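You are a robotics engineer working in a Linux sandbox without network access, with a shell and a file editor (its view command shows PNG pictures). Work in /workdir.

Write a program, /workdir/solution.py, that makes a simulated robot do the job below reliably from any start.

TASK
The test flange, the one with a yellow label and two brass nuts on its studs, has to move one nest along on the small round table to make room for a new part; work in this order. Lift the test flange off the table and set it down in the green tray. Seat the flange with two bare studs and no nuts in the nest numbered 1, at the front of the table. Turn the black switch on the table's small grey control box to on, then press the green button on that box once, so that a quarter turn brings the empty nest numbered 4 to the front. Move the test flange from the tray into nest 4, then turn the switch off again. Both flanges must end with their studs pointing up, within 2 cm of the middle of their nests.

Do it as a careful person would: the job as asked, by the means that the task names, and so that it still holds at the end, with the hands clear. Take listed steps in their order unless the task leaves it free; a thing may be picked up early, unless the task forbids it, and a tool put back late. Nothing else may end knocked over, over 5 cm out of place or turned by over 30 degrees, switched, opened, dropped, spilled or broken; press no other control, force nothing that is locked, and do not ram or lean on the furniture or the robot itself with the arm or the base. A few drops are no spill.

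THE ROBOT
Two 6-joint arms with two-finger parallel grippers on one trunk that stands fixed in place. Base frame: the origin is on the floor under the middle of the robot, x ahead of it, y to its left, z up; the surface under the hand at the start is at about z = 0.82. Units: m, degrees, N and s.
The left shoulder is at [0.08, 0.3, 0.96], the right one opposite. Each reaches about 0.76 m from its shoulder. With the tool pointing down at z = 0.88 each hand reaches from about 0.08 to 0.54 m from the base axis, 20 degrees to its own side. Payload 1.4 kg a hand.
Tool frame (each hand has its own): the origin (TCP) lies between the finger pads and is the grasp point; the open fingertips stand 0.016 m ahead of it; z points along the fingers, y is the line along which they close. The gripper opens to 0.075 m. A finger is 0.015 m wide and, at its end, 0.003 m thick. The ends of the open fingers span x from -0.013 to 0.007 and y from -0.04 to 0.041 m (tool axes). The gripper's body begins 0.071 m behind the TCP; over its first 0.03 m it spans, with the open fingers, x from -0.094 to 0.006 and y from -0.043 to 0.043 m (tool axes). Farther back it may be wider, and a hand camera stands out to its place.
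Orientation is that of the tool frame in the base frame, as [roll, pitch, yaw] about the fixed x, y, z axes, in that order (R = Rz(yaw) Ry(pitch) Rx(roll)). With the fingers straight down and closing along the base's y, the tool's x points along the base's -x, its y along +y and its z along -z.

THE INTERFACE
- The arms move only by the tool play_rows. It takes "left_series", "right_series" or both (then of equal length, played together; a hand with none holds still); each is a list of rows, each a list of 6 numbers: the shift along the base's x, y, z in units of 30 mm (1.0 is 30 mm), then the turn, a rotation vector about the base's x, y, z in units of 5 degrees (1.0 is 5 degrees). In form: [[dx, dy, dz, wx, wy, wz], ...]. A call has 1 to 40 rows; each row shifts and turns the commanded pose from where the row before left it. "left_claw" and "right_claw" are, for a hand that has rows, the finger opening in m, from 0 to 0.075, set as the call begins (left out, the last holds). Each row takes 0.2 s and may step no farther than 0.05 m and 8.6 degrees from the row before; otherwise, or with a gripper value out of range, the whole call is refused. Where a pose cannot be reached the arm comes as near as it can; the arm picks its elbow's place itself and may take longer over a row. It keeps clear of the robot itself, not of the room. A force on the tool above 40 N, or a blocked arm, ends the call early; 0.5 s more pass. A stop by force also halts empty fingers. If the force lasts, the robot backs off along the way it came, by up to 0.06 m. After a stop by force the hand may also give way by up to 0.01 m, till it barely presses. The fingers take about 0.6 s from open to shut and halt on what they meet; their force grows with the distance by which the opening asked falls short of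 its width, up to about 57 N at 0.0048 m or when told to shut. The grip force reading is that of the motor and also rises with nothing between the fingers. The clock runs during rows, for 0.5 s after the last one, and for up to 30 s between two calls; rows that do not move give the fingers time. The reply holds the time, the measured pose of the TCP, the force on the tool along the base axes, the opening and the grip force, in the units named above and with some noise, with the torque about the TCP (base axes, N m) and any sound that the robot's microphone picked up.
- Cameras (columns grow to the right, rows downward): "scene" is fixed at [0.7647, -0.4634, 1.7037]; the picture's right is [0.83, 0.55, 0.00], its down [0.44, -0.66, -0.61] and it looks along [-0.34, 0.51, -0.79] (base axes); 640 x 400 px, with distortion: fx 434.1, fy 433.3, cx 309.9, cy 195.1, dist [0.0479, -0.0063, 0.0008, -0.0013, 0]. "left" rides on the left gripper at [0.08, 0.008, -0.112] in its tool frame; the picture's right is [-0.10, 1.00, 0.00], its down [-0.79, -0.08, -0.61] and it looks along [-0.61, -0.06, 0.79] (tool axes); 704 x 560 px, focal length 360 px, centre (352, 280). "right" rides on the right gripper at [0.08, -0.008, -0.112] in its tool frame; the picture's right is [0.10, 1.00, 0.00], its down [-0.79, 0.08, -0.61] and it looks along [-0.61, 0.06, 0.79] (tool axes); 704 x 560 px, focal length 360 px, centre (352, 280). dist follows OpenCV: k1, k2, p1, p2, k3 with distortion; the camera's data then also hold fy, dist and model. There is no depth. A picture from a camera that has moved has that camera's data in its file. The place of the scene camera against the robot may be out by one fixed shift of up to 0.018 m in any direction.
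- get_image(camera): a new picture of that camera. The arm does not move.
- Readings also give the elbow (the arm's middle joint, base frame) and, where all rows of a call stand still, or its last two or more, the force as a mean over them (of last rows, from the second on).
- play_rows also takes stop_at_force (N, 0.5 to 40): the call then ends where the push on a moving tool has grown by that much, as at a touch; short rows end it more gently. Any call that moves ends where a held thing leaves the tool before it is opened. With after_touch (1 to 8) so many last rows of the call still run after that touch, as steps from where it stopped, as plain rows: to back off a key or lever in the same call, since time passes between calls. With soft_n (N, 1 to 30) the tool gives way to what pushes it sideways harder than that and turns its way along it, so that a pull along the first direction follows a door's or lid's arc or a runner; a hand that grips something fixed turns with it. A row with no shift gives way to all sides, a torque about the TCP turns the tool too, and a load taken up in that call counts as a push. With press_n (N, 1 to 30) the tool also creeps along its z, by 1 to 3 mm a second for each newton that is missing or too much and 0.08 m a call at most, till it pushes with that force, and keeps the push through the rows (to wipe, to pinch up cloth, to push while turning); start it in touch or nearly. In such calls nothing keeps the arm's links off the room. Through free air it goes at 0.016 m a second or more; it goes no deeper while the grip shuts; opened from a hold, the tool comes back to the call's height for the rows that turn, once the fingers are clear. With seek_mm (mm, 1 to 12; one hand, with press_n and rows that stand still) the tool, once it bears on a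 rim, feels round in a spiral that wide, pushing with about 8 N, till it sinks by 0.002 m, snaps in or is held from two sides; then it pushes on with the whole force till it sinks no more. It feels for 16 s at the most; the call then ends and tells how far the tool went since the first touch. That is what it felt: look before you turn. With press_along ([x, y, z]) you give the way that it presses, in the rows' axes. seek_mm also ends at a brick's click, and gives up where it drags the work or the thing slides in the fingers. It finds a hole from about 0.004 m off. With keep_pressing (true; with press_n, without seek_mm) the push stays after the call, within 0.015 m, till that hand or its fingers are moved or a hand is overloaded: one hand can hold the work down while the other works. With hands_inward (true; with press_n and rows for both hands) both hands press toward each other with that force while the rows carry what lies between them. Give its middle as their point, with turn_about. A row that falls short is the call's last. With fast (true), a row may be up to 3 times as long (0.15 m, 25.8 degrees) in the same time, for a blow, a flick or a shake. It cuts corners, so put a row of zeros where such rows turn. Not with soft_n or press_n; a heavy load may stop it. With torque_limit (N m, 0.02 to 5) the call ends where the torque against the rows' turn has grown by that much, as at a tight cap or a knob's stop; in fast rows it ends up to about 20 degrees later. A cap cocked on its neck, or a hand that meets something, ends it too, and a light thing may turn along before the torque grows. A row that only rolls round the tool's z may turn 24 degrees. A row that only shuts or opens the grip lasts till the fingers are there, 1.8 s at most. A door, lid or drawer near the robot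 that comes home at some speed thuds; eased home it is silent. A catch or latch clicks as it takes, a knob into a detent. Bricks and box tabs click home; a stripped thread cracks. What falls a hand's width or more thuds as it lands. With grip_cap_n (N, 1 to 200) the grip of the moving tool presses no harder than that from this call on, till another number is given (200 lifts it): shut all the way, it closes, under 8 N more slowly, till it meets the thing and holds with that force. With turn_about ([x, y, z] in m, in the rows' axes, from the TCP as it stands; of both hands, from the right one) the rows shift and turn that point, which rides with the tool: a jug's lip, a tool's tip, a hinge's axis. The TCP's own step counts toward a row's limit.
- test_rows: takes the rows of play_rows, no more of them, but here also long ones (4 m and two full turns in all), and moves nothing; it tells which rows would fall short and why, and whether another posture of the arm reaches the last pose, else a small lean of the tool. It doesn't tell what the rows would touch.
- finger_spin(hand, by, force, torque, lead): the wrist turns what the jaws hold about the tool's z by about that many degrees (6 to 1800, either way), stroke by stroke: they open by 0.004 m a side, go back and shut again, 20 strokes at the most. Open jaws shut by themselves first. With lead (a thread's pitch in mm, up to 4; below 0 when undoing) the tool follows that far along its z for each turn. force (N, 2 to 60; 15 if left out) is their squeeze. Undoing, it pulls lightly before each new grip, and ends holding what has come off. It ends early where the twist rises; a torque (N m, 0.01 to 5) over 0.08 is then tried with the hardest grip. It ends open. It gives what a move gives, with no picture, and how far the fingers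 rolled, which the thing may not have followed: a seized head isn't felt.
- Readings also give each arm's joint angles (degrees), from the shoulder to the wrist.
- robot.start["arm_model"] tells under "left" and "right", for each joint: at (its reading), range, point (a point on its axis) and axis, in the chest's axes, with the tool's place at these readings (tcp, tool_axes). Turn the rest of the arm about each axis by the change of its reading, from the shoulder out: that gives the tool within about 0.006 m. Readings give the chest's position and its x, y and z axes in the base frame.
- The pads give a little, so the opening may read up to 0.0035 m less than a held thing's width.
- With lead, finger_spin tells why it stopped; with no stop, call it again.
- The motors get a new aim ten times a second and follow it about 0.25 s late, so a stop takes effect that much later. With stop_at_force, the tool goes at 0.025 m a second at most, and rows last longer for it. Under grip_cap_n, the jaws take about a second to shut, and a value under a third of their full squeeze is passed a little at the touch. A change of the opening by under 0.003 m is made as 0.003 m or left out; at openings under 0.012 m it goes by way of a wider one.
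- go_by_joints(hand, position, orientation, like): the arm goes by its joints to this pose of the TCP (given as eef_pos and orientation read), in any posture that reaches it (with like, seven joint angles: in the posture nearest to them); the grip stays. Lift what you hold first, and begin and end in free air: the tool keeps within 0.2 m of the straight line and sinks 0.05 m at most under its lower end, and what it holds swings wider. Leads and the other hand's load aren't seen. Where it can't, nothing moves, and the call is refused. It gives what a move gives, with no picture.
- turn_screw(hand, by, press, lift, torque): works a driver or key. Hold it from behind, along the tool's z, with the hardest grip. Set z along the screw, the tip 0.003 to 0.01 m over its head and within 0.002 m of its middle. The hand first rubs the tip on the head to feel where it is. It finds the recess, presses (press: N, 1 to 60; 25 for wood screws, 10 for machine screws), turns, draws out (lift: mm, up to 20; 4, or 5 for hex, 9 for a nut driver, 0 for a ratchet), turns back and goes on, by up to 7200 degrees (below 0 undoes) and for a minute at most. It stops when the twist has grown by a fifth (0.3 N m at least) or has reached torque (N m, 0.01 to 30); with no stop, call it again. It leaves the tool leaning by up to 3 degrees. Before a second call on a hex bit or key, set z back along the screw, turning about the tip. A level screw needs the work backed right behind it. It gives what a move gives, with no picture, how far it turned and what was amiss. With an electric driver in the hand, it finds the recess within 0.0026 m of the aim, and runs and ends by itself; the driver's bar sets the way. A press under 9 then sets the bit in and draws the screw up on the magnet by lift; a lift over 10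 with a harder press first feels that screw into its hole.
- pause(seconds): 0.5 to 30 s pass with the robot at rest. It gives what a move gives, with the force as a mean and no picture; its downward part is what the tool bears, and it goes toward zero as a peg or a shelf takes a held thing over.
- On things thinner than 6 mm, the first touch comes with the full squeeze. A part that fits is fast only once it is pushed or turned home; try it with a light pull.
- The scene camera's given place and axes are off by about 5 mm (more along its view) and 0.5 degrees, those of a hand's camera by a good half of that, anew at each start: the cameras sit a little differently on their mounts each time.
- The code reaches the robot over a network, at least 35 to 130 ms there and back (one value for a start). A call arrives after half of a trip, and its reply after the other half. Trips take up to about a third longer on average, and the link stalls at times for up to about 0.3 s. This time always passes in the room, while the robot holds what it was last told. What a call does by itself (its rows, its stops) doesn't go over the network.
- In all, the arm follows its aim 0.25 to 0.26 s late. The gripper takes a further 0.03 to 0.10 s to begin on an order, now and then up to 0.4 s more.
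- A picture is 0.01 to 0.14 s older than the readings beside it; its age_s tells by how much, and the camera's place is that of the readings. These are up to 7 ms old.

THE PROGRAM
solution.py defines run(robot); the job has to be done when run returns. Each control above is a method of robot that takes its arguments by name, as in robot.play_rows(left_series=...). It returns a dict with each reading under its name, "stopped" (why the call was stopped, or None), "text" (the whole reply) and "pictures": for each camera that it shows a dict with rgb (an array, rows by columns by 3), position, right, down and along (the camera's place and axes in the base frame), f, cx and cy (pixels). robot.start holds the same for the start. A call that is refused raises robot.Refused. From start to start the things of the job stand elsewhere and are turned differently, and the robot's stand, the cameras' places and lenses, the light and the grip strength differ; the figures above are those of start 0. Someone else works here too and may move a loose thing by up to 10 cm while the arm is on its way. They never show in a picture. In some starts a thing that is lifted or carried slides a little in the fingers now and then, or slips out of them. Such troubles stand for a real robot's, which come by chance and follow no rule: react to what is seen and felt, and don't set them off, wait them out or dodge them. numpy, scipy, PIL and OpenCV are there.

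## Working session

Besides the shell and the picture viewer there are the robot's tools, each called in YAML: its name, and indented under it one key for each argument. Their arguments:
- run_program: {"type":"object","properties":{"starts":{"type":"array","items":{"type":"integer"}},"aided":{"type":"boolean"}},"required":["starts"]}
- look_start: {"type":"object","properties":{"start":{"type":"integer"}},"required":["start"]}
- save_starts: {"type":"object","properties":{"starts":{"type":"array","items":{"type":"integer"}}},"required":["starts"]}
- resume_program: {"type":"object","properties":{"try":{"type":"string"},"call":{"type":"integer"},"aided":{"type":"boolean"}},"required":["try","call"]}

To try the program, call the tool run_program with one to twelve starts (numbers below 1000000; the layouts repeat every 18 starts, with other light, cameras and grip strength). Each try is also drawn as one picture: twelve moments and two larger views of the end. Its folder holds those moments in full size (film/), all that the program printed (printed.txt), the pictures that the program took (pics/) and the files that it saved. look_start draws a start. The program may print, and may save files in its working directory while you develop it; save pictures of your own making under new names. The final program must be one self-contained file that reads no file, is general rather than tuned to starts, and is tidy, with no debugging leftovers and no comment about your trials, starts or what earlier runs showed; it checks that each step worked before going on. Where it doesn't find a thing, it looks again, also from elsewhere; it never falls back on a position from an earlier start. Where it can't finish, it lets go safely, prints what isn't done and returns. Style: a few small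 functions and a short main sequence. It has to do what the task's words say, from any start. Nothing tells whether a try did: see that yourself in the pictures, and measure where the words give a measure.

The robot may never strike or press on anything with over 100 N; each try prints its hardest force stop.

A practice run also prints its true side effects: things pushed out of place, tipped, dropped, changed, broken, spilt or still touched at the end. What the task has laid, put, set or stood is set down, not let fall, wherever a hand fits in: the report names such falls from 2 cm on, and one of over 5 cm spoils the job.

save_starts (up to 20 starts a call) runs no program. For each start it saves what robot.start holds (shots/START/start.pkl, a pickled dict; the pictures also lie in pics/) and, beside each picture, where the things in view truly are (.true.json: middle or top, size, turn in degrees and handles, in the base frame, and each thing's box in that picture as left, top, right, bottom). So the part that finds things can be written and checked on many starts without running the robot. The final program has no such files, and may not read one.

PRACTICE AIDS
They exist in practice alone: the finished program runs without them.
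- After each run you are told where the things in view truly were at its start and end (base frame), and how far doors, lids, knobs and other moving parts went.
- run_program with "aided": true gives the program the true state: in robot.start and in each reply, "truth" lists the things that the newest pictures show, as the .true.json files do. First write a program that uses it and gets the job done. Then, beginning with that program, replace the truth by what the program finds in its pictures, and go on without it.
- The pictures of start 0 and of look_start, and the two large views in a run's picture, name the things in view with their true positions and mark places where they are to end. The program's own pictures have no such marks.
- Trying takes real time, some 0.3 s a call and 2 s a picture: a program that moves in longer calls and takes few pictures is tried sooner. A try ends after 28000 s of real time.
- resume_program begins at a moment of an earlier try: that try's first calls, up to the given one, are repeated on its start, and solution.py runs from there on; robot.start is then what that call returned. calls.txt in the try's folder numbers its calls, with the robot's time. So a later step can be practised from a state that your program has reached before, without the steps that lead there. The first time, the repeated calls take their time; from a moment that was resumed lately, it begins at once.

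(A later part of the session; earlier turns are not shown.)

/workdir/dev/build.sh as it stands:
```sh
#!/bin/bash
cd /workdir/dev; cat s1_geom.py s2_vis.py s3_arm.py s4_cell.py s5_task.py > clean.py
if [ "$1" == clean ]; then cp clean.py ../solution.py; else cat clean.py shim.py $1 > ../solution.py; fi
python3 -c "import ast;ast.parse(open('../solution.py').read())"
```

```bash
cd /workdir/dev; cat s5_task.py; cat shim.py; cat x2.py
```

```text
# ---------------------------------------------------------------- moving a flange

def look_for(cell, arm, flange):
    """Updates the flange's pose from where the hand is, or else from elsewhere; true if it had not moved."""
    view, before = arm.look(), flange.pose
    if cell.floor_at(before) == TABLE_TOP:
        cell.align(arm, view)
    elif cell.floor_at(before) == TRAY_FLOOR:
        cell.check_tray(view)
    seen = cell.spot_flange(view, flange, before)
    if seen is None:
        seek = partial(cell.seek_flange, flange=flange, near=before, within=0.16)
        flange.pose = cell.find(flange.name, seek, before, [view])
        return False
    flange.pose = seen
    return apart(seen, before) < 0.012


def let_go(arm):
    arm.load = None
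    arm.fingers(AJAR)
    arm.move(arm.over(arm.target, 0.07), step=0.02)


def take_stud(arm, grip):
    """Shuts the fingers on a stud, a little higher each time that they meet its nut instead."""
    arm.fingers(0.0)
    for rise in (0.003, 0.006):
        if arm.reading("opening") < 0.0115:
            break
        arm.fingers(AJAR)
        arm.target = lifted(grip, rise)
        arm.settle(height=0.001)
        arm.fingers(0.0)
    return 0.005 < arm.reading("opening") < 0.0115


def pick_up(cell, arm, flange):
    """Lifts the flange by a stud and gives its pose in the hand, or None if that did not work."""
    cell.other_arm(arm).park()
    if not (arm.travel(arm.over(best_grip(cell, arm, flange)), claw=AJAR) and look_for(cell, arm, flange)):
        return None
    grip = best_grip(cell, arm, flange)
    if not (arm.travel(arm.over(grip, 0.04)) and arm.descend(grip)):
        return None
    if not take_stud(arm, grip):
        let_go(arm)
        return None
    grip, held = arm.target, inv(arm.tool()) @ flange.pose
    arm.load = (-flange.weight, apply(held, [0, 0, 0.006]))
    arm.move(grip, lifted(grip, 0.012), arm.raised(grip, max(TRAVEL_HEIGHT, grip[2, 3] + 0.045)), step=0.015)
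    return held


def planned(cell, arm, flange, held, places):
    """The hand's pose at the best of the places; if it reaches none, at the place that the flange came from."""
    cost, place = best_place(cell, arm, flange, held, places)
    return place if np.isfinite(cost) else flange.pose @ inv(held)


def carry(arm, T):
    """True if the flange has come to T and is still in the hand."""
    return any(arm.holds() and arm.travel(T, step=0.025) for _ in range(3)) and arm.holds()


def ease_down(arm, place, stir):
    """Lowers the hand until the flange bears on what is under it, and slides it round by stir to let it drop in."""
    arm.move(place, step=0.01)
    if arm.holds():
        arm.load, pressed = None, lifted(place, -0.012)
        around = [pose((x, 1.7 * y, 0)) @ pressed for x, y in circle(0, 0, stir, 8)[[*range(8), 0]] if stir]
        arm.move(pressed, *around, pressed, step=0.012)
        arm.move(lifted(place, arm.tool()[2, 3] - place[2, 3]), step=0.012)


def set_in_tray(cell, arm, flange, held):
    for _ in range(4):
        place = planned(cell, arm, flange, held, tray_places(cell))
        if not carry(arm, arm.raised(place, TRAVEL_HEIGHT - 0.01)) or cell.check_tray(arm.look()):
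            break
    place = planned(cell, arm, flange, held, tray_places(cell))
    if carry(arm, arm.over(place)) and arm.move(lifted(place, 0.012), step=0.015):
        arm.settle(0.004, 0.006)
    if arm.holds():
        ease_down(arm, place, stir=0.0)
    return held


def hanging(cell, arm, flange, held):
    """The flange's pose in the hand as the other hand's camera sees it; along its line of sight that counts less."""
    watcher = cell.other_arm(arm)
    for swing in (20, 35):
        watcher.travel(watching_pose(cell, watcher, arm.target, swing), claw=OPEN)
        view, felt = watcher.look(), arm.tool() @ held
        if arm.holds() and cell.align(watcher, view):
            seen = first_good(view.search(flange.model, felt, spread(0.018, 0.014, 9, 12), slack=0.003, samples=60000), 0.47)
            if seen is not None:
                sight = unit(seen[:3, 3] - view.T[:3, 3])
                doubt = (felt - seen)[:2, 3] @ sight[:2] / (sight[:2] @ sight[:2])
                return inv(arm.tool()) @ pose(np.clip(0.55 * doubt, -0.005, 0.005) * sight) @ seen
    return held


def seat_in_nest(cell, arm, flange, held):
    if carry(arm, arm.over(planned(cell, arm, flange, held, nest_places(cell)), 0.035)):
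        held = hanging(cell, arm, flange, held)
    place = planned(cell, arm, flange, held, nest_places(cell))
    if carry(arm, arm.over(place, 0.03)) and arm.move(lifted(place, 0.012), step=0.012):
        arm.settle(0.0015, 0.004)
    if arm.holds():
        ease_down(arm, place, stir=0.006)
    return held


def in_tray(cell, flange, strict):
    rim = apply(flange.pose, np.c_[PLATE, np.zeros(len(PLATE))])
    return outside(cell.tray, TRAY_HALF, rim).max() < 0.003 and tilt_of(flange.pose) < 8


def in_nest(cell, flange, strict):
    """Strictly, the flange lies flat between the nest's blocks; else it is just well within what is asked."""
    if strict:
        return apart(flange.pose, cell.nest()) < 0.009 and tilt_of(flange.pose) < 1.6 and flange.pose[2, 3] < TABLE_TOP + 0.0025
    return apart(flange.pose, cell.nest()) < 0.015


def transfer(cell, arm, flange, set_down, arrived):
    """Moves the flange until it has been set down by the hand and the hand's camera shows it in its place."""
    settings = 0
    for _ in range(14):
        held = pick_up(cell, arm, flange)
        if held is None:
            continue
        held = set_down(cell, arm, flange, held)
        where, kept = arm.tool() @ held, arm.holds()
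        flange.pose, settings = flat(*where[:2, 3], cell.floor_at(where), yaw_of(where)), settings + kept
        let_go(arm)
        look_for(cell, arm, flange)
        if kept and arrived(cell, flange, strict=settings < 3):
            return
    raise Stuck(f"the {flange.name} does not get to its place")


# ---------------------------------------------------------------- the control box

def switch_angle(view, box):
    """Where the blade of the switch points, in degrees from the box's own ahead."""
    angles = np.arange(ON, OFF + 1, 3.0)
    return angles[np.argmax([view.support(blade_model, box @ flat(0, 0, 0, angle), 1.2)[0] for angle in angles])]


def look_at_switch(cell, arm):
    cell.other_arm(arm).park()
    for distance, swing in ((0.05, 0), (0.09, 15), (0.09, -15)):
        arm.travel(arm.vantage(apply(cell.box, BUTTON / 3), distance, BOX_TOP + 0.1, 30, swing), claw=OPEN)
        view = arm.look()
        if cell.check_box(view):
            return switch_angle(view, cell.box)
    raise Stuck("the hand does not see the control box")


def leaned(cell, arm, poses_at):
    """The poses, in the box's frame, at the least lean of the hand that leaves the elbow well bent."""
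    options = [poses_at(lean) for lean in range(28, 62, 2)]
    bends = np.array([arm.bend(lifted(cell.box @ poses, 0.015)).min() for poses in options])
    if bends.max() < LEAST_BEND:
        raise Stuck("the control box is out of reach")
    return options[bends.clip(None, EASY_BEND).argmax()]


def hover_at_box(cell, arm, local, claw):
    """Brings the hand over a pose given in the box's frame and finds the box again from there."""
    return arm.travel(arm.over(cell.box @ local), claw=claw) and cell.check_box(arm.look())


def set_switch(cell, goal):
    """Takes the blade of the switch between the fingers and swings the hand about its axis."""
    arm = cell.arm_for(cell.box)
    for _ in range(5):
        angle = look_at_switch(cell, arm)
        if abs(angle - goal) < 10:
            return
        arc = np.array([flat(0, 0, 0, a) for a in np.linspace(angle, goal + 1.5 * np.sign(goal), 13)])
        path = leaned(cell, arm, lambda lean: arc @ hand_pose([-0.003, 0, 0.013], 0, lean) @ pose(-TIP))
        if hover_at_box(cell, arm, path[0], 0.03) and arm.descend(cell.box @ path[0]):
            arm.fingers(0.0)
            if arm.holds():
                arm.move(*cell.box @ path[1:], step=0.025, rest=1)
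            arm.fingers(0.03)
        arm.move(arm.over(arm.target), step=0.015)
    raise Stuck("the switch does not turn")


def press_button(cell, arm, force):
    """One stroke down and up with the tips of the shut fingers, begun well clear of the button."""
    heading = arm.bearing(cell.box[:3, 3]) - yaw_of(cell.box)
    local = leaned(cell, arm, lambda lean: hand_pose(BUTTON, heading, lean) @ pose(-TIP))
    if hover_at_box(cell, arm, local, 0.0) and arm.descend(lifted(cell.box @ local, 0.02), height=0.004):
        top = cell.box @ local
        touch, arm.load = arm.aim_for(top), (force, TIP)
        arm.play([touch, arm.aim_for(lifted(top, -0.004))], step=0.008, rest=1)
        arm.load = None
        arm.move(top, arm.over(top), step=0.025)


def has_turned(cell, arm):
    """Whether the front nest is empty rather than holding the bare flange."""
    for distance, height in ((0.33, 1.02), (0.30, 1.05), (0.36, 1.0), (0.27, 1.04)):
        arm.travel(arm.vantage(cell.table[:3, 3], distance, height, 30), claw=OPEN, rest=8)
        view = arm.look()
        if cell.align(arm, view):
            if cell.spot_flange(view, cell.bare, cell.nest()) is not None:
                return False
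            if view.support(ring_model, cell.nest(), 1.5)[0] > 0.5:
                return True
    raise Stuck("neither an empty nest nor the bare flange shows at the front of the round table")


def index_table(cell):
    arm = cell.arm_for(cell.box)
    for force in (5, 7, 9, 11):
        press_button(cell, arm, force)
        if has_turned(cell, cell.other_arm(arm)):
            cell.bare.pose = cell.nest(1)
            return
        set_switch(cell, ON)
    raise Stuck("the round table does not turn")


# ---------------------------------------------------------------- the job

def check_flanges(cell):
    scene = cell.scene()
    for flange, nest in ((cell.test, cell.nest()), (cell.bare, cell.nest(1))):
        if apart(cell.find(flange.name, partial(cell.spot_flange, flange=flange, guess=nest), nest, [scene]), nest) > 0.02:
            raise Stuck(f"the {flange.name} is no longer in its nest")


def run(robot):
    cell = Cell(robot)
    steps = [
        ("find the things", cell.survey),
        ("test flange into the tray", lambda: transfer(cell, cell.arm_for(cell.tray), cell.test, set_in_tray, in_tray)),
        ("bare flange into nest 1", lambda: transfer(cell, cell.arm_for(cell.bare.pose), cell.bare, seat_in_nest, in_nest)),
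        ("switch on", lambda: set_switch(cell, ON)),
        ("quarter turn", lambda: index_table(cell)),
        ("test flange into nest 4", lambda: transfer(cell, cell.arm_for(cell.tray), cell.test, seat_in_nest, in_nest)),
        ("switch off", lambda: set_switch(cell, OFF)),
        ("last check of both flanges", lambda: check_flanges(cell)),
    ]
    for done, (_, step) in enumerate(steps):
        try:
            step()
        except (Stuck, robot.Refused) as why:
            print(f"Stopped: {why}. Not done: {', '.join(name for name, _ in steps[done:])}.")
            break
    for arm in cell.arms:
        arm.park()


# ======== practice-only logging ========
import pickle as _pk, traceback as _tb, sys as _sys, time as _time
np.set_printoptions(suppress=True, linewidth=250)
_OUT=open('log.txt','w'); _print=print
def print(*a):
    _print(*a,file=_OUT,flush=True)
    if str(a[0]).startswith(('Stopped','Traceback','NOTE')): _print(*a)
_SEEN=set(); _LOG=[]; _FITS=[]; _T=[0.0]; _N=[0]
def _show(T): return 'None' if T is None else f"{(T[:3,3]*1000).round(1)} yaw {yaw_of(T):.1f} tilt {np.degrees(T[:2,2]).round(1)}"
def _who():
    f=_sys._getframe(2); names=[]
    while f and len(names)<3:
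        n=f.f_code.co_name
        if n not in ('play','w','<lambda>','run','_run','<genexpr>','look','scene') and not n.startswith('_'): names.append(n)
        f=f.f_back
    return '<'.join(names)
class _Robot:
    def __init__(s,r): s._r=r; s.start=r.start; s.Refused=r.Refused; _LOG.append(('start',{},r.start,''))
    def __getattr__(s,name):
        def w(**kw):
            who=_who()
            try: r=getattr(s._r,name)(**kw)
            except s._r.Refused as e:
                print('REFUSED',name,e); _LOG.append((name,kw,str(e),who)); raise
            _LOG.append((name,kw,r,who)); _T[0]=r.get('time_s',_T[0]); _N[0]+=1
            if r.get('stopped'): print(f"NOTE #{len(_LOG)-1} t={_T[0]:.0f} {who} {r['stopped'][:70]}")
            if name=='get_image': print(f"#{len(_LOG)-1} picture {kw['camera']} {who}")
            elif name!='play_rows': print(f"#{len(_LOG)-1} {name} {who}",r['stopped'])
            return r
        return w
_play=Arm.play
def _wplay(s,aims,**kw):
    who=_who(); ok=_play(s,aims,**kw); L=s.readings
    if ok and not aims and kw.get('rest')==1: return ok
    extra=[l for l in L['text'].split('\n') if not l.startswith(('left_','right_','chest','time_s','left joints allow','right joints allow')) and not ('so far' in l and l in _SEEN)]
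    _SEEN.update(extra)
    e=gap(s.tool(),s.target); T=s.target
    print(f"#{len(_LOG)-1} {s.hand[0]} t={L['time_s']:.0f} {who} to={(T[:3,3]*1000).round().astype(int)} h={np.degrees(np.arctan2(-T[0,1],T[1,1])):.0f} l={180-tilt_of(T):.0f} err={(e[:3]*1000).round(1)} {np.degrees(e[3:]).round(1)} op={s.reading('opening')*1000:.1f} {'' if ok else 'EARLY'} {L['stopped'] or ''} {extra or ''}")
    _FITS.append(('play',len(_LOG)-1,s.hand,s.aim.copy(),s.target.copy(),s.errors.copy(),s.load))
    return ok
Arm.play=_wplay
_search=View.search
def _wsearch(s,model,guess,span,*a,**kw):
    r=_search(s,model,guess,span,*a,**kw); name=getattr(model,'__name__',None) or ('test' if model.keywords['nuts'] else 'bare')
    idx=next((i for i in range(len(_LOG)-1,-1,-1) if isinstance(_LOG[i][2],dict) and any(p is s.picture for p in _LOG[i][2].get('pictures',{}).values())),-1)
    print(f"     {name}@{idx} span={span[0]*1000:.0f} {_show(r[0].pose)} moved={(gap(r[0].pose,guess)[:3]*1000).round()} q={np.round([f.support for f in r[:3]],2)} shown={r[0].shown:.2f}")
    _FITS.append(('fit',idx,name,s.T.copy(),np.packbits(s.free),guess.copy(),span.copy(),[(f.pose,f.support,f.shown) for f in r],s.picture['rgb'].shape))
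    return r
View.search=_wsearch
_correct=Arm.correct
def _wcorrect(s,*a,**k):
    r=_correct(s,*a,**k); print(f"     errors {s.hand} {np.degrees(s.errors[:6]).round(1)} {(s.errors[6:9]*1000).round(1)} {np.degrees(s.errors[9:]).round(1)}"); return r
Arm.correct=_wcorrect
_angle=switch_angle
def switch_angle(*a):
    r=_angle(*a); print('     switch angle',r); return r
_support=View.support
def _wsupport(s,model,*a,**k):
    r=_support(s,model,*a,**k)
    if model is ring_model: print('     ring',np.round(r,2))
    return r
View.support=_wsupport
_run=run
def run(robot):
    try: _run(_Robot(robot))
    except Exception: print(_tb.format_exc())
    finally: _pk.dump((_LOG,_FITS),open('log.pkl','wb'))



# ======== drop experiment ========
_NAMES={'test flange':'studded test flange','bare flange':'bare studded flange'}
def _truth(cell,flange):
    cell.scene()
    for t in _LOG[-1][2]['truth']:
        if t['name']==_NAMES[flange.name]: return t
def _run(robot):
    cell=Cell(robot); cell.survey(); rng=np.random.default_rng(int(cell.tray[0,3]*1e6))
    for flange,arm in ((cell.test,cell.arms[0]),(cell.bare,cell.arms[1])):
        for k in range(7 if flange.nuts else 4):
            try:
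                held=None
                for _ in range(3):
                    held=pick_up(cell,arm,flange)
                    if held is not None: break
            except Stuck as e:
                print('NOTE stuck',e); break
            if held is None: print('NOTE no pick'); break
            f=None
            if arm.holds():
                if flange.nuts:
                    a=planned(cell,arm,flange,held,tray_places(cell))
                else:
                    a=flat(*_b0[:2,3],BENCH,yaw_of(flange.pose))@inv(held) if k else flange.pose@inv(held)
                    if not k: _b0=flange.pose
                b=planned(cell,arm,flange,held,nest_places(cell))
                a,b=arm.raised(a,TRAVEL_HEIGHT),arm.raised(b,TRAVEL_HEIGHT); f=rng.uniform(0.1,0.9)
                T=nudge(a,f*gap(b,a)); arm.move(T,step=.025); at=(arm.tool()@held)[:3,3]
                arm.load=None; arm.play([],claw=AJAR,rest=2)
            t=_truth(cell,flange)
            if t is None: print('NOTE',flange.name,'lost from sight',f); break
            c=np.array(t['centre']); T=flat(*c[:2],c[2]-.017,t['yaw'])
            print(f"NOTE #{len(_LOG)-1} {flange.name[:4]} f={f and round(f,2)} from={None if f is None else (at*1000).round()} at={(c*1000).round()} yaw={t['yaw']} tilt={t['tilt']} tray={outside(cell.tray,TRAY_HALF,c)*1000:.0f} table={(apart(T,cell.table)-TABLE_RADIUS)*1000:.0f}")
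            flange.pose=T
            if t['tilt']>10:
                for a2 in cell.arms:
                    if norm(a2.base[:2]-c[:2])>.72: continue
                    for distance,swing,h,lean in ((0.10,0,.18,10),(0.02,0,.16,6),(.10,35,.14,20),(.10,-35,.14,20)):
                        a2.travel(a2.vantage(c,distance,max(c[2]+h,.96),lean,swing),claw=OPEN); v=a2.look()
                        _FITS.append(('view',len(_LOG)-1,flange.name,v.T.copy(),np.packbits(v.free),cell.table,cell.tray,cell.box))
                    a2.park()
                break
            cell.check_tray(cell.scene())
    _FITS.append(('cell',cell.table,cell.tray,cell.box,cell.scene_shift,[a.errors for a in cell.arms]))
```

```bash
cd /workdir/dev; ./build.sh clean; wc -l ../solution.py; ls ../runs | tail -3
```

```text
1085 ../solution.py
010_start27
010_start28
010_start30
```

run_program:
  starts: [36,37,38,39,40,41,42,43,44,45,46,47]

```text
start 36: the program ran to its end; ended at 216 s after 133 calls; force stops 0; side effects: none; picture: runs/011_start36/film.png
truly, at the start (base frame, m): studded test flange middle [0.583, -0.026, 0.905], turned -90.0 degrees; green tray top [0.403, 0.234, 0.823], turned -134.0 degrees; bare studded flange middle [0.391, -0.163, 0.837], turned -90.0 degrees; round table nest one top [0.587, -0.025, 0.888], turned -90.0 degrees; round table power switch middle [0.531, -0.248, 0.872], turned to 0.0 degrees (shut 0.0, open 90.0); round table index button middle [0.531, -0.309, 0.865], slid to -0.0 (shut 0.0, open 0.004); round table nest four top [0.715, 0.103, 0.888], turned -180.0 degrees; green tray middle [0.403, 0.234, 0.84], turned -134.0 degrees; steel cup middle [0.61, -0.43, 0.845], turned -90.0 degrees; brass nut middle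 [0.583, -0.072, 0.898], turned -90.0 degrees; brass nut middle [0.583, 0.02, 0.898], turned -90.0 degrees; stud middle [0.655, -0.516, 0.827], turned 120.0 degrees; steel flange middle [0.715, -0.15, 0.891], turned 0.0 degrees; rusty flange middle [0.758, 0.278, 0.827], turned -93.0 degrees; stud middle [0.641, -0.578, 0.827], turned -25.0 degrees; scale tare button middle [0.736, -0.468, 0.861], slid to -0.0 (shut 0.0, open 0.004)
truly, at the end (base frame, m): studded test flange middle [0.585, -0.023, 0.905], turned -92.0 degrees; green tray top [0.403, 0.234, 0.823], turned -134.0 degrees; bare studded flange middle [0.715, -0.156, 0.905], turned 0.0 degrees; round table nest one top [0.714, -0.153, 0.888], turned 0.0 degrees; round table power switch middle [0.531, -0.248, 0.872], turned to -0.0 degrees (shut 0.0, open 90.0); round table index button middle [0.531, -0.309, 0.865], slid to -0.0 (shut 0.0, open 0.004); round table nest four top [0.587, -0.024, 0.888], turned -90.0 degrees; green tray middle [0.403, 0.234, 0.84], turned -134.0 degrees; steel cup middle [0.61, -0.43, 0.845], turned -90.0 degrees; brass nut middle [0.584, -0.069, 0.898], turned -92.0 degrees; brass nut middle [0.587, 0.023, 0.898], turned -89.0 degrees; stud middle [0.655, -0.516, 0.827], turned 120.0 degrees; stud middle [0.641, -0.578, 0.827], turned -25.0 degrees; scale power button middle [0.736, -0.422, 0.861], slid to -0.0 (shut 0.0, open 0.004)
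truly, parts that move: round table power switch turns from 0 (shut) to 90 (open) degrees: 0 at the start, 0 to 90 on the way, -0 at the end; round table index button slides from 0 (shut) to 4 (open) mm: -0 at the start, -0 to 4 on the way, -0 at the end; scale tare button slides from 0 (shut) to 4 (open) mm: -0 at the start, -0 to -0 on the way, -0 at the end; small round table turns from 0 (shut) to 360 (open) degrees: 0 at the start, 0 to 89.7 on the way, 89.7 at the end; scale power button slides from 0 (shut) to 4 (open) mm: -0 at the start, -0 to -0 on the way, -0 at the end; scale pan slides from 0 (shut) to 8 (open) mm: -0 at the start, -0 to -0 on the way, -0 at the end

start 37: the program ran to its end; ended at 206 s after 120 calls; force stops 0; side effects: none; picture: runs/011_start37/film.png
truly, at the start (base frame, m): studded test flange middle [0.688, 0.03, 0.905], turned -90.0 degrees; green tray top [0.456, 0.172, 0.823], turned 40.0 degrees; bare studded flange middle [0.465, -0.113, 0.837], turned -90.0 degrees; round table nest one top [0.687, 0.025, 0.888], turned -90.0 degrees; round table power switch middle [0.631, -0.198, 0.872], turned to 0.0 degrees (shut 0.0, open 90.0); round table index button middle [0.631, -0.259, 0.865], slid to -0.0 (shut 0.0, open 0.004); round table nest four top [0.815, 0.153, 0.888], turned 180.0 degrees; green tray middle [0.456, 0.172, 0.84], turned 40.0 degrees; stud middle [0.699, -0.389, 0.841], turned 88.0 degrees; steel cup middle [0.71, -0.38, 0.845], turned -90.0 degrees; brass nut middle [0.688, 0.076, 0.898], turned -90.0 degrees; stud middle [0.755, -0.466, 0.827], turned 120.0 degrees; brass nut middle [0.688, -0.016, 0.898], turned -90.0 degrees; stud middle [0.741, -0.528, 0.827],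 turned -25.0 degrees; scale power button middle [0.836, -0.372, 0.861], slid to -0.0 (shut 0.0, open 0.004); stud middle [0.79, -0.518, 0.827], turned -170.0 degrees
truly, at the end (base frame, m): studded test flange middle [0.689, 0.024, 0.905], turned -90.0 degrees; green tray top [0.456, 0.172, 0.823], turned 39.0 degrees; bare studded flange middle [0.815, -0.103, 0.905], turned 4.0 degrees; round table nest one top [0.814, -0.103, 0.888], turned 0.0 degrees; round table power switch middle [0.631, -0.198, 0.872], turned to 0.1 degrees (shut 0.0, open 90.0); round table index button middle [0.631, -0.259, 0.865], slid to -0.0 (shut 0.0, open 0.004); round table nest four top [0.687, 0.026, 0.888], turned -90.0 degrees; green tray middle [0.456, 0.172, 0.84], turned 39.0 degrees; stud middle [0.699, -0.389, 0.841], turned 88.0 degrees; steel cup middle [0.71, -0.38, 0.845], turned -90.0 degrees
truly, parts that move: round table power switch turns from 0 (shut) to 90 (open) degrees: 0 at the start, 0 to 90 on the way, 0.1 at the end; round table index button slides from 0 (shut) to 4 (open) mm: -0 at the start, -0 to 4 on the way, -0 at the end; scale power button slides from 0 (shut) to 4 (open) mm: -0 at the start, -0 to -0 on the way, -0 at the end; small round table turns from 0 (shut) to 360 (open) degrees: -0 at the start, -0 to 89.7 on the way, 89.7 at the end; scale tare button slides from 0 (shut) to 4 (open) mm: -0 at the start, -0 to -0 on the way, -0 at the end

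start 38: the program ran to its end; ended at 198 s after 121 calls; force stops 0; side effects: none; picture: runs/011_start38/film.png
truly, at the start (base frame, m): studded test flange middle [0.663, -0.012, 0.905], turned -90.0 degrees; green tray top [0.426, 0.214, 0.823], turned -141.0 degrees; bare studded flange middle [0.462, -0.095, 0.837], turned -90.0 degrees; round table nest one top [0.637, 0.025, 0.888], turned -90.0 degrees; round table power switch middle [0.581, -0.198, 0.872], turned to 0.0 degrees (shut 0.0, open 90.0); round table index button middle [0.581, -0.259, 0.865], slid to -0.0 (shut 0.0, open 0.004); round table nest four top [0.765, 0.153, 0.888], turned 180.0 degrees; green tray middle [0.426, 0.214, 0.84], turned -141.0 degrees; brass nut middle [0.663, -0.058, 0.898], turned -90.0 degrees; brass nut middle [0.663, 0.034, 0.898], turned -90.0 degrees; rusty flange middle [0.808, 0.328, 0.827], turned -93.0 degrees; steel flange middle [0.765, -0.1, 0.891], turned 0.0 degrees; stud middle [0.718, -0.579, 0.827], turned 65.0 degrees; steel flange middle [0.807, 0.45, 0.827], turned -86.0 degrees
truly, at the end (base frame, m): studded test flange middle [0.635, 0.026, 0.905], turned -90.0 degrees; green tray top [0.426, 0.214, 0.823], turned -141.0 degrees; bare studded flange middle [0.765, -0.104, 0.905], turned 2.0 degrees; round table nest one top [0.764, -0.103, 0.888], turned 0.0 degrees; round table power switch middle [0.581, -0.198, 0.872], turned to -0.0 degrees (shut 0.0, open 90.0); round table index button middle [0.581, -0.259, 0.865], slid to -0.0 (shut 0.0, open 0.004); round table nest four top [0.637, 0.026, 0.888], turned -90.0 degrees; green tray middle [0.426, 0.214, 0.84], turned -141.0 degrees; stud middle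 [0.649, -0.389, 0.841], turned 88.0 degrees; steel cup middle [0.66, -0.38, 0.845], turned -90.0 degrees; brass nut middle [0.635, 0.072, 0.898], turned -90.0 degrees; brass nut middle [0.635, -0.02, 0.898], turned -90.0 degrees; stud middle [0.691, -0.528, 0.827], turned -25.0 degrees
truly, parts that move: round table power switch turns from 0 (shut) to 90 (open) degrees: 0 at the start, 0 to 90 on the way, -0 at the end; round table index button slides from 0 (shut) to 4 (open) mm: -0 at the start, -0 to 4 on the way, -0 at the end; small round table turns from 0 (shut) to 360 (open) degrees: -0 at the start, -0 to 89.7 on the way, 89.7 at the end; scale power button slides from 0 (shut) to 4 (open) mm: -0 at the start, -0 to -0 on the way, -0 at the end; scale tare button slides from 0 (shut) to 4 (open) mm: -0 at the start, -0 to -0 on the way, -0 at the end; scale pan slides from 0 (shut) to 8 (open) mm: -0 at the start, -0 to -0 on the way, -0 at the end

start 39: the program ran to its end; ended at 214 s after 130 calls; force stops 0; side effects: none; picture: runs/011_start39/film.png
truly, at the start (base frame, m): studded test flange middle [0.663, -0.012, 0.905], turned -90.0 degrees; green tray top [0.452, 0.187, 0.823], turned 137.0 degrees; bare studded flange middle [0.44, -0.068, 0.837], turned -90.0 degrees; round table nest one top [0.637, 0.025, 0.888], turned -90.0 degrees; round table power switch middle [0.581, -0.198, 0.872], turned to 0.0 degrees (shut 0.0, open 90.0); round table index button middle [0.581, -0.259, 0.865], slid to -0.0 (shut 0.0, open 0.004); round table nest four top [0.765, 0.153, 0.888], turned 180.0 degrees; green tray middle [0.452, 0.187, 0.84], turned 137.0 degrees; stud middle [0.638, -0.38, 0.831], turned 175.0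 degrees; stud middle [0.653, -0.38, 0.831], turned -5.0 degrees; stud middle [0.661, -0.375, 0.84], turned -87.0 degrees; stud middle [0.649, -0.389, 0.841], turned 88.0 degrees; steel cup middle [0.66, -0.38, 0.845], turned -90.0 degrees; stud middle [0.667, -0.38, 0.831], turned 175.0 degrees; stud middle [0.705, -0.466, 0.827], turned 120.0 degrees; brass nut middle [0.663, -0.058, 0.898], turned -90.0 degrees
truly, at the end (base frame, m): studded test flange middle [0.634, 0.024, 0.905], turned -90.0 degrees; green tray top [0.452, 0.187, 0.823], turned 137.0 degrees; bare studded flange middle [0.767, -0.104, 0.905], turned 2.0 degrees; round table nest one top [0.764, -0.103, 0.888], turned 0.0 degrees; round table power switch middle [0.581, -0.198, 0.872], turned to 0.4 degrees (shut 0.0, open 90.0); round table index button middle [0.581, -0.259, 0.865], slid to -0.0 (shut 0.0, open 0.004); round table nest four top [0.637, 0.026, 0.888], turned -90.0 degrees; green tray middle [0.452, 0.187, 0.84], turned 137.0 degrees; stud middle [0.638, -0.38, 0.831], turned 175.0 degrees; stud middle [0.649, -0.389, 0.841], turned 88.0 degrees; stud middle [0.661, -0.375, 0.84], turned -87.0 degrees; stud middle [0.653, -0.38, 0.831], turned -5.0 degrees; steel cup middle [0.66, -0.38, 0.845], turned -90.0 degrees; stud middle [0.667, -0.38, 0.831], turned 175.0 degrees; brass nut middle [0.634, 0.07, 0.898], turned -90.0 degrees; stud middle [0.705, -0.466, 0.827], turned 120.0 degrees
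truly, parts that move: round table power switch turns from 0 (shut) to 90 (open) degrees: 0 at the start, 0 to 89.7 on the way, 0.4 at the end; round table index button slides from 0 (shut) to 4 (open) mm: -0 at the start, -0 to 4 on the way, -0 at the end; small round table turns from 0 (shut) to 360 (open) degrees: -0 at the start, -0 to 89.7 on the way, 89.7 at the end; scale power button slides from 0 (shut) to 4 (open) mm: -0 at the start, -0 to -0 on the way, -0 at the end

start 40: the program ran to its end; ended at 250 s after 153 calls; force stops 0; side effects: none; picture: runs/011_start40/film.png
truly, at the start (base frame, m): studded test flange middle [0.611, -0.009, 0.905], turned -90.0 degrees; green tray top [0.443, 0.335, 0.823], turned 9.0 degrees; bare studded flange middle [0.421, -0.114, 0.837], turned -90.0 degrees; round table nest one top [0.637, 0.025, 0.888], turned -90.0 degrees; round table power switch middle [0.581, -0.198, 0.872], turned to 0.0 degrees (shut 0.0, open 90.0); round table index button middle [0.581, -0.259, 0.865], slid to -0.0 (shut 0.0, open 0.004); round table nest four top [0.765, 0.153, 0.888], turned 180.0 degrees; green tray middle [0.443, 0.335, 0.84], turned 9.0 degrees; stud middle [0.661, -0.375, 0.84], turned -87.0 degrees; stud middle [0.649, -0.389, 0.841], turned 88.0 degrees; steel cup middle [0.66, -0.38, 0.845], turned -90.0 degrees; stud middle [0.682, -0.38, 0.831], turned -5.0 degrees; brass nut middle [0.611, -0.055, 0.898], turned -90.0 degrees; brass nut middle [0.611, 0.037, 0.898], turned -90.0 degrees; stud middle [0.705, -0.466, 0.827], turned 120.0 degrees; stud middle [0.691, -0.528, 0.827], turned -25.0 degrees
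truly, at the end (base frame, m): studded test flange middle [0.638, 0.027, 0.905], turned -91.0 degrees; green tray top [0.443, 0.335, 0.823], turned 9.0 degrees; bare studded flange middle [0.766, -0.103, 0.905], turned 1.0 degrees; round table nest one top [0.764, -0.103, 0.888], turned 0.0 degrees; round table power switch middle [0.581, -0.198, 0.872], turned to 0.2 degrees (shut 0.0, open 90.0); round table index button middle [0.581, -0.259, 0.865], slid to -0.0 (shut 0.0, open 0.004); round table nest four top [0.637, 0.026, 0.888], turned -90.0 degrees; green tray middle [0.443, 0.335, 0.84], turned 9.0 degrees; stud middle [0.649, -0.389, 0.841], turned 88.0 degrees; stud middle [0.661, -0.375, 0.84], turned -87.0 degrees; steel cup middle [0.66, -0.38, 0.845], turned -90.0 degrees; stud middle [0.682, -0.38, 0.831], turned -5.0 degrees; brass nut middle [0.638, 0.073, 0.898], turned -91.0 degrees; stud middle [0.705, -0.466, 0.827], turned 120.0 degrees
truly, parts that move: round table power switch turns from 0 (shut) to 90 (open) degrees: 0 at the start, 0 to 90 on the way, 0.2 at the end; round table index button slides from 0 (shut) to 4 (open) mm: -0 at the start, -0 to 4 on the way, -0 at the end; scale power button slides from 0 (shut) to 4 (open) mm: -0 at the start, -0 to -0 on the way, -0 at the end; small round table turns from 0 (shut) to 360 (open) degrees: -0 at the start, -0 to 89.7 on the way, 89.7 at the end

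start 41: the program ran to its end; ended at 216 s after 123 calls; force stops 0; side effects: none; picture: runs/011_start41/film.png
truly, at the start (base frame, m): studded test flange middle [0.684, 0.023, 0.905], turned -90.0 degrees; green tray top [0.451, 0.16, 0.823], turned -94.0 degrees; bare studded flange middle [0.493, -0.066, 0.837], turned -90.0 degrees; round table nest one top [0.687, 0.025, 0.888], turned -90.0 degrees; round table power switch middle [0.631, -0.198, 0.872], turned to 0.0 degrees (shut 0.0, open 90.0); round table index button middle [0.631, -0.259, 0.865], slid to -0.0 (shut 0.0, open 0.004); round table nest four top [0.815, 0.153, 0.888], turned -180.0 degrees; green tray middle [0.451, 0.16, 0.84], turned -94.0 degrees; brass nut middle [0.684, 0.069, 0.898], turned -90.0 degrees; brass nut middle [0.685, -0.023, 0.898], turned -90.0 degrees; stud middle [0.741, -0.528, 0.827], turned -25.0 degrees
truly, at the end (base frame, m): studded test flange middle [0.688, 0.024, 0.905], turned -91.0 degrees; green tray top [0.451, 0.16, 0.823], turned -94.0 degrees; bare studded flange middle [0.813, -0.1, 0.905], turned 1.0 degrees; round table nest one top [0.814, -0.103, 0.888], turned 0.0 degrees; round table power switch middle [0.631, -0.198, 0.872], turned to -0.0 degrees (shut 0.0, open 90.0); round table index button middle [0.631, -0.259, 0.865], slid to -0.0 (shut 0.0, open 0.004); round table nest four top [0.687, 0.026, 0.888], turned -90.0 degrees; green tray middle [0.451, 0.16, 0.84], turned -94.0 degrees; steel cup middle [0.71, -0.38, 0.845], turned -90.0 degrees
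truly, parts that move: round table power switch turns from 0 (shut) to 90 (open) degrees: 0 at the start, 0 to 90 on the way, -0 at the end; round table index button slides from 0 (shut) to 4 (open) mm: -0 at the start, -0 to 4 on the way, -0 at the end; small round table turns from 0 (shut) to 360 (open) degrees: 0 at the start, 0 to 89.7 on the way, 89.7 at the end; scale power button slides from 0 (shut) to 4 (open) mm: -0 at the start, -0 to -0 on the way, -0 at the end; scale tare button slides from 0 (shut) to 4 (open) mm: -0 at the start, -0 to -0 on the way, -0 at the end; scale pan slides from 0 (shut) to 8 (open) mm: -0 at the start, -0 to -0 on the way, -0 at the end

start 42: the program ran to its end; ended at 207 s after 124 calls; force stops 0; side effects: none; picture: runs/011_start42/film.png
truly, at the start (base frame, m): studded test flange middle [0.637, 0.028, 0.905], turned -90.0 degrees; green tray top [0.468, 0.335, 0.823], turned -72.0 degrees; bare studded flange middle [0.427, -0.115, 0.837], turned -90.0 degrees; round table nest one top [0.637, 0.025, 0.888], turned -90.0 degrees; round table power switch middle [0.581, -0.198, 0.872], turned to 0.0 degrees (shut 0.0, open 90.0); round table index button middle [0.581, -0.259, 0.865], slid to -0.0 (shut 0.0, open 0.004); round table nest four top [0.765, 0.153, 0.888], turned 180.0 degrees; green tray middle [0.468, 0.335, 0.84], turned -72.0 degrees; brass nut middle [0.637, 0.074, 0.898], turned -90.0 degrees; brass nut middle [0.637, -0.018, 0.898], turned -90.0 degrees; rusty flange middle [0.808, 0.328, 0.827], turned -93.0 degrees; steel flange middle [0.765, -0.1, 0.891], turned 0.0 degrees; stud middle [0.718, -0.579, 0.827], turned 65.0 degrees; steel flange middle [0.807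, 0.45, 0.827], turned -86.0 degrees
truly, at the end (base frame, m): studded test flange middle [0.636, 0.027, 0.905], turned -92.0 degrees; green tray top [0.468, 0.335, 0.823], turned -72.0 degrees; bare studded flange middle [0.767, -0.104, 0.905], turned 1.0 degrees; round table nest one top [0.764, -0.103, 0.888], turned 0.0 degrees; round table power switch middle [0.581, -0.198, 0.872], turned to 0.8 degrees (shut 0.0, open 90.0); round table index button middle [0.581, -0.259, 0.865], slid to -0.0 (shut 0.0, open 0.004); round table nest four top [0.637, 0.026, 0.888], turned -90.0 degrees; green tray middle [0.468, 0.335, 0.84], turned -72.0 degrees; stud middle [0.649, -0.389, 0.841], turned 88.0 degrees; stud middle [0.661, -0.375, 0.84], turned -87.0 degrees; steel cup middle [0.66, -0.38, 0.845], turned -90.0 degrees; brass nut middle [0.637, 0.073, 0.898], turned -92.0 degrees; stud middle [0.705, -0.466, 0.827], turned 120.0 degrees
truly, parts that move: round table power switch turns from 0 (shut) to 90 (open) degrees: 0 at the start, 0 to 89.9 on the way, 0.8 at the end; round table index button slides from 0 (shut) to 4 (open) mm: -0 at the start, -0 to 4 on the way, -0 at the end; small round table turns from 0 (shut) to 360 (open) degrees: -0 at the start, -0 to 89.7 on the way, 89.7 at the end; scale pan slides from 0 (shut) to 8 (open) mm: -0 at the start, -0 to -0 on the way, -0 at the end; scale power button slides from 0 (shut) to 4 (open) mm: -0 at the start, -0 to -0 on the way, -0 at the end; scale tare button slides from 0 (shut) to 4 (open) mm: -0 at the start, -0 to -0 on the way, -0 at the end

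start 43: the program ran to its end; ended at 210 s after 122 calls; force stops 0; side effects: none; picture: runs/011_start43/film.png
truly, at the start (base frame, m): studded test flange middle [0.586, 0.03, 0.905], turned -90.0 degrees; green tray top [0.321, 0.158, 0.823], turned 111.0 degrees; bare studded flange middle [0.419, -0.074, 0.837], turned -90.0 degrees; round table nest one top [0.587, 0.025, 0.888], turned -90.0 degrees; round table power switch middle [0.531, -0.198, 0.872], turned to 0.0 degrees (shut 0.0, open 90.0); round table index button middle [0.531, -0.259, 0.865], slid to -0.0 (shut 0.0, open 0.004); round table nest four top [0.715, 0.153, 0.888], turned 180.0 degrees; green tray middle [0.321, 0.158, 0.84], turned 111.0 degrees; stud middle [0.588, -0.38, 0.831], turned 175.0 degrees; stud middle [0.611, -0.375, 0.84], turned -87.0 degrees; stud middle [0.603, -0.38, 0.831], turned -5.0 degrees; stud middle [0.599, -0.389, 0.841], turned 88.0 degrees; steel cup middle [0.61, -0.38, 0.845], turned -90.0 degrees; stud middle [0.617, -0.38, 0.831], turned 175.0 degrees; stud middle [0.632, -0.38, 0.831], turned -5.0 degrees; brass nut middle [0.586, 0.076, 0.898], turned -90.0 degrees
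truly, at the end (base frame, m): studded test flange middle [0.586, 0.025, 0.905], turned -92.0 degrees; green tray top [0.321, 0.158, 0.823], turned 111.0 degrees; bare studded flange middle [0.716, -0.105, 0.905], turned 1.0 degrees; round table nest one top [0.714, -0.103, 0.888], turned 0.0 degrees; round table power switch middle [0.531, -0.198, 0.872], turned to -0.0 degrees (shut 0.0, open 90.0); round table index button middle [0.531, -0.259, 0.865], slid to -0.0 (shut 0.0, open 0.004); round table nest four top [0.587, 0.026, 0.888], turned -90.0 degrees; green tray middle [0.321, 0.158, 0.84], turned 111.0 degrees; stud middle [0.588, -0.38, 0.831], turned 175.0 degrees; stud middle [0.599, -0.389, 0.841], turned 88.0 degrees; stud middle [0.611, -0.375, 0.84], turned -87.0 degrees; stud middle [0.603, -0.38, 0.831], turned -5.0 degrees; steel cup middle [0.61, -0.38, 0.845], turned -90.0 degrees; stud middle [0.617, -0.38, 0.831], turned 175.0 degrees; stud middle [0.632, -0.38, 0.831], turned -5.0 degrees; brass nut middle [0.588, 0.071, 0.898], turned -92.0 degrees
truly, parts that move: round table power switch turns from 0 (shut) to 90 (open) degrees: 0 at the start, 0 to 90 on the way, -0 at the end; round table index button slides from 0 (shut) to 4 (open) mm: -0 at the start, -0 to 4 on the way, -0 at the end; small round table turns from 0 (shut) to 360 (open) degrees: -0 at the start, -0 to 89.7 on the way, 89.7 at the end; scale power button slides from 0 (shut) to 4 (open) mm: -0 at the start, -0 to -0 on the way, -0 at the end

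start 44: the program ran to its end; ended at 221 s after 138 calls; force stops 0; side effects: none; picture: runs/011_start44/film.png
truly, at the start (base frame, m): studded test flange middle [0.615, -0.012, 0.905], turned -90.0 degrees; green tray top [0.419, 0.26, 0.823], turned 8.0 degrees; bare studded flange middle [0.365, -0.09, 0.837], turned -90.0 degrees; round table nest one top [0.587, 0.025, 0.888], turned -90.0 degrees; round table power switch middle [0.531, -0.198, 0.872], turned to 0.0 degrees (shut 0.0, open 90.0); round table index button middle [0.531, -0.259, 0.865], slid to -0.0 (shut 0.0, open 0.004); round table nest four top [0.715, 0.153, 0.888], turned 180.0 degrees; green tray middle [0.419, 0.26, 0.84], turned 8.0 degrees; stud middle [0.588, -0.38, 0.831], turned 175.0 degrees; stud middle [0.611, -0.375, 0.84], turned -87.0 degrees; steel cup middle [0.61, -0.38, 0.845], turned -90.0 degrees; brass nut middle [0.615, -0.058, 0.898], turned -90.0 degrees; stud middle [0.641, -0.528, 0.827], turned -25.0 degrees; brass nut middle [0.615, 0.034, 0.898], turned -90.0 degrees; rusty flange middle [0.758, 0.328, 0.827], turned -93.0 degrees; steel flange middle [0.715, -0.1, 0.891], turned 0.0 degrees
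truly, at the end (base frame, m): studded test flange middle [0.589, 0.027, 0.905], turned -89.0 degrees; green tray top [0.419, 0.26, 0.823], turned 8.0 degrees; bare studded flange middle [0.718, -0.105, 0.905], turned 5.0 degrees; round table nest one top [0.714, -0.103, 0.888], turned 0.0 degrees; round table power switch middle [0.531, -0.198, 0.872], turned to 0.0 degrees (shut 0.0, open 90.0); round table index button middle [0.531, -0.259, 0.865], slid to -0.0 (shut 0.0, open 0.004); round table nest four top [0.587, 0.026, 0.888], turned -90.0 degrees; green tray middle [0.419, 0.26, 0.84], turned 8.0 degrees; stud middle [0.588, -0.38, 0.831], turned 175.0 degrees; stud middle [0.599, -0.389, 0.841], turned 88.0 degrees; stud middle [0.611, -0.375, 0.84], turned -87.0 degrees; steel cup middle [0.61, -0.38, 0.845], turned -90.0 degrees; brass nut middle [0.589, 0.073, 0.898], turned -89.0 degrees; stud middle [0.655, -0.466, 0.827], turned 120.0 degrees; stud middle [0.641, -0.528, 0.827], turned -25.0 degrees; brass nut middle [0.59, -0.019, 0.898], turned -89.0 degrees
truly, parts that move: round table power switch turns from 0 (shut) to 90 (open) degrees: 0 at the start, 0 to 90 on the way, 0 at the end; round table index button slides from 0 (shut) to 4 (open) mm: -0 at the start, -0 to 4 on the way, -0 at the end; small round table turns from 0 (shut) to 360 (open) degrees: -0 at the start, -0 to 89.7 on the way, 89.7 at the end; scale power button slides from 0 (shut) to 4 (open) mm: -0 at the start, -0 to -0 on the way, -0 at the end; scale tare button slides from 0 (shut) to 4 (open) mm: -0 at the start, -0 to -0 on the way, -0 at the end

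start 45: the program ran to its end; ended at 226 s after 139 calls; force stops 0; side effects: none; picture: runs/011_start45/film.png
truly, at the start (base frame, m): studded test flange middle [0.688, 0.024, 0.905], turned -90.0 degrees; green tray top [0.405, 0.199, 0.823], turned 140.0 degrees; bare studded flange middle [0.517, -0.118, 0.837], turned -90.0 degrees; round table nest one top [0.687, 0.025, 0.888], turned -90.0 degrees; round table power switch middle [0.631, -0.198, 0.872], turned to 0.0 degrees (shut 0.0, open 90.0); round table index button middle [0.631, -0.259, 0.865], slid to -0.0 (shut 0.0, open 0.004); round table nest four top [0.815, 0.153, 0.888], turned 180.0 degrees; green tray middle [0.405, 0.199, 0.84], turned 140.0 degrees; stud middle [0.699, -0.389, 0.841], turned 88.0 degrees; stud middle [0.711, -0.375, 0.84], turned -87.0 degrees; steel cup middle [0.71, -0.38, 0.845], turned -90.0 degrees; brass nut middle [0.688, 0.07, 0.898], turned -90.0 degrees; brass nut middle [0.688, -0.022, 0.898], turned -90.0 degrees; stud middle [0.741, -0.528, 0.827], turned -25.0 degrees; scale power button middle [0.836, -0.372, 0.861], slid to -0.0 (shut 0.0, open 0.004); stud middle [0.79, -0.518, 0.827], turned -170.0 degrees
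truly, at the end (base frame, m): studded test flange middle [0.685, 0.025, 0.905], turned -90.0 degrees; bare studded flange middle [0.817, -0.104, 0.905], turned 1.0 degrees; round table nest one top [0.814, -0.103, 0.888], turned 0.0 degrees; round table power switch middle [0.631, -0.198, 0.872], turned to -0.0 degrees (shut 0.0, open 90.0); round table index button middle [0.631, -0.259, 0.865], slid to -0.0 (shut 0.0, open 0.004); round table nest four top [0.687, 0.026, 0.888], turned -90.0 degrees; green tray middle [0.405, 0.199, 0.84], turned 140.0 degrees; stud middle [0.699, -0.389, 0.841], turned 88.0 degrees; stud middle [0.711, -0.375, 0.84], turned -87.0 degrees; steel cup middle [0.71, -0.38, 0.845], turned -90.0 degrees
truly, parts that move: round table power switch turns from 0 (shut) to 90 (open) degrees: 0 at the start, 0 to 90 on the way, -0 at the end; round table index button slides from 0 (shut) to 4 (open) mm: -0 at the start, -0 to 4 on the way, -0 at the end; scale power button slides from 0 (shut) to 4 (open) mm: -0 at the start, -0 to -0 on the way, -0 at the end; small round table turns from 0 (shut) to 360 (open) degrees: -0 at the start, -0 to 89.7 on the way, 89.7 at the end; scale tare button slides from 0 (shut) to 4 (open) mm: -0 at the start, -0 to -0 on the way, -0 at the end

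start 46: the program ran to its end; ended at 59 s after 36 calls; force stops 0; side effects: none; picture: runs/011_start46/film.png
truly, at the start (base frame, m): studded test flange middle [0.637, 0.019, 0.905], turned -90.0 degrees; green tray top [0.403, 0.136, 0.823], turned 125.0 degrees; bare studded flange middle [0.445, -0.115, 0.837], turned -90.0 degrees; round table nest one top [0.637, 0.025, 0.888], turned -90.0 degrees; round table power switch middle [0.581, -0.198, 0.872], turned to 0.0 degrees (shut 0.0, open 90.0); round table index button middle [0.581, -0.259, 0.865], slid to -0.0 (shut 0.0, open 0.004); round table nest four top [0.765, 0.153, 0.888], turned -180.0 degrees; green tray middle [0.403, 0.136, 0.84], turned 125.0 degrees; stud middle [0.649, -0.389, 0.841], turned 88.0 degrees; steel cup middle [0.66, -0.38, 0.845], turned -90.0 degrees; brass nut middle [0.637, 0.065, 0.898], turned -90.0 degrees; stud middle [0.705, -0.466, 0.827], turned 120.0 degrees; brass nut middle [0.637, -0.027, 0.898], turned -90.0 degrees; stud middle [0.691, -0.528, 0.827], turned -25.0 degrees; scale power button middle [0.786, -0.372, 0.861], slid to -0.0 (shut 0.0, open 0.004); stud middle [0.74, -0.518, 0.827], turned -170.0 degrees
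truly, at the end (base frame, m): studded test flange middle [0.406, 0.135, 0.841], turned -87.0 degrees; green tray top [0.403, 0.136, 0.823], turned 124.0 degrees; bare studded flange middle [0.445, -0.115, 0.837], turned -90.0 degrees; round table nest one top [0.637, 0.025, 0.888], turned -90.0 degrees; round table power switch middle [0.581, -0.198, 0.872], turned to 0.0 degrees (shut 0.0, open 90.0); round table index button middle [0.581, -0.259, 0.865], slid to -0.0 (shut 0.0, open 0.004); round table nest four top [0.765, 0.153, 0.888], turned 180.0 degrees; brass nut middle [0.404, 0.181, 0.834], turned -87.0 degrees; green tray middle [0.403, 0.136, 0.84], turned 124.0 degrees; brass nut middle [0.408, 0.089, 0.834], turned -87.0 degrees; stud middle [0.649, -0.389, 0.841], turned 88.0 degrees; steel cup middle [0.66, -0.38, 0.845], turned -90.0 degrees; stud middle [0.705, -0.466, 0.827], turned 120.0 degrees
truly, parts that move: round table power switch turns from 0 (shut) to 90 (open) degrees: 0 at the start, 0 to 0 on the way, 0 at the end; round table index button slides from 0 (shut) to 4 (open) mm: -0 at the start, -0 to -0 on the way, -0 at the end; scale power button slides from 0 (shut) to 4 (open) mm: -0 at the start, -0 to -0 on the way, -0 at the end; scale tare button slides from 0 (shut) to 4 (open) mm: -0 at the start, -0 to -0 on the way, -0 at the end; small round table turns from 0 (shut) to 360 (open) degrees: 0 at the start, 0 to 0 on the way, -0 at the end
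Stopped: the bare flange lies out of the hand's reach. Not done: bare flange into nest 1, switch on, quarter turn, test flange into nest 4, switch off, last check of both flanges.

start 47: the program ran to its end; ended at 216 s after 123 calls; force stops 0; side effects: none; picture: runs/011_start47/film.png
truly, at the start (base frame, m): studded test flange middle [0.662, -0.059, 0.905], turned -90.0 degrees; green tray top [0.408, 0.196, 0.823], turned -54.0 degrees; bare studded flange middle [0.509, -0.115, 0.837], turned -90.0 degrees; round table nest one top [0.687, -0.025, 0.888], turned -90.0 degrees; round table power switch middle [0.631, -0.248, 0.872], turned to 0.0 degrees (shut 0.0, open 90.0); round table index button middle [0.631, -0.309, 0.865], slid to -0.0 (shut 0.0, open 0.004); round table nest four top [0.815, 0.103, 0.888], turned 180.0 degrees; green tray middle [0.408, 0.196, 0.84], turned -54.0 degrees; brass nut middle [0.662, -0.105, 0.898], turned -90.0 degrees; brass nut middle [0.662, -0.013, 0.898], turned -90.0 degrees; steel flange middle [0.815, -0.15, 0.891], turned 0.0 degrees; stud middle [0.741, -0.578, 0.827], turned -25.0 degrees
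truly, at the end (base frame, m): studded test flange middle [0.688, -0.024, 0.905], turned -91.0 degrees; green tray top [0.408, 0.196, 0.823], turned -54.0 degrees; bare studded flange middle [0.815, -0.15, 0.905], turned 0.0 degrees; round table nest one top [0.814, -0.153, 0.888], turned 0.0 degrees; round table power switch middle [0.631, -0.248, 0.872], turned to 0.6 degrees (shut 0.0, open 90.0); round table index button middle [0.631, -0.309, 0.865], slid to -0.0 (shut 0.0, open 0.004); round table nest four top [0.687, -0.024, 0.888], turned -90.0 degrees; green tray middle [0.408, 0.196, 0.84], turned -54.0 degrees; steel cup middle [0.71, -0.43, 0.845], turned -90.0 degrees
truly, parts that move: round table power switch turns from 0 (shut) to 90 (open) degrees: 0 at the start, 0 to 89.6 on the way, 0.6 at the end; round table index button slides from 0 (shut) to 4 (open) mm: -0 at the start, -0 to 4 on the way, -0 at the end; small round table turns from 0 (shut) to 360 (open) degrees: -0 at the start, -0 to 89.7 on the way, 89.7 at the end; scale power button slides from 0 (shut) to 4 (open) mm: -0 at the start, -0 to -0 on the way, -0 at the end; scale pan slides from 0 (shut) to 8 (open) mm: -0 at the start, -0 to -0 on the way, -0 at the end; scale tare button slides from 0 (shut) to 4 (open) mm: -0 at the start, -0 to -0 on the way, -0 at the end
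```

```bash
cd /workdir/dev; cp clean.py old/clean_011.py; ./build.sh; ls ../runs/011_start46 ../runs/011_start46/pics; cat ../runs/011_start46/calls.txt | tail -8
```

```text
../runs/011_start46:
calls.txt
film
film.png
pics
printed.txt
solution.py

../runs/011_start46/pics:
000_left.json
000_left.png
000_right.json
000_right.png
000_scene.json
000_scene.png
003_scene.json
003_scene.png
006_left.json
006_left.png
010_right.json
010_right.png
015_left.json
015_left.png
031_left.json
031_left.png
042_left.json
042_left.png
29 49.2 s play_rows
30 50.6 s play_rows
31 51.3 s play_rows
32 52.7 s play_rows
33 54.0 s play_rows
34 54.8 s play_rows
35 54.8 s get_image
36 58.5 s play_rows
```

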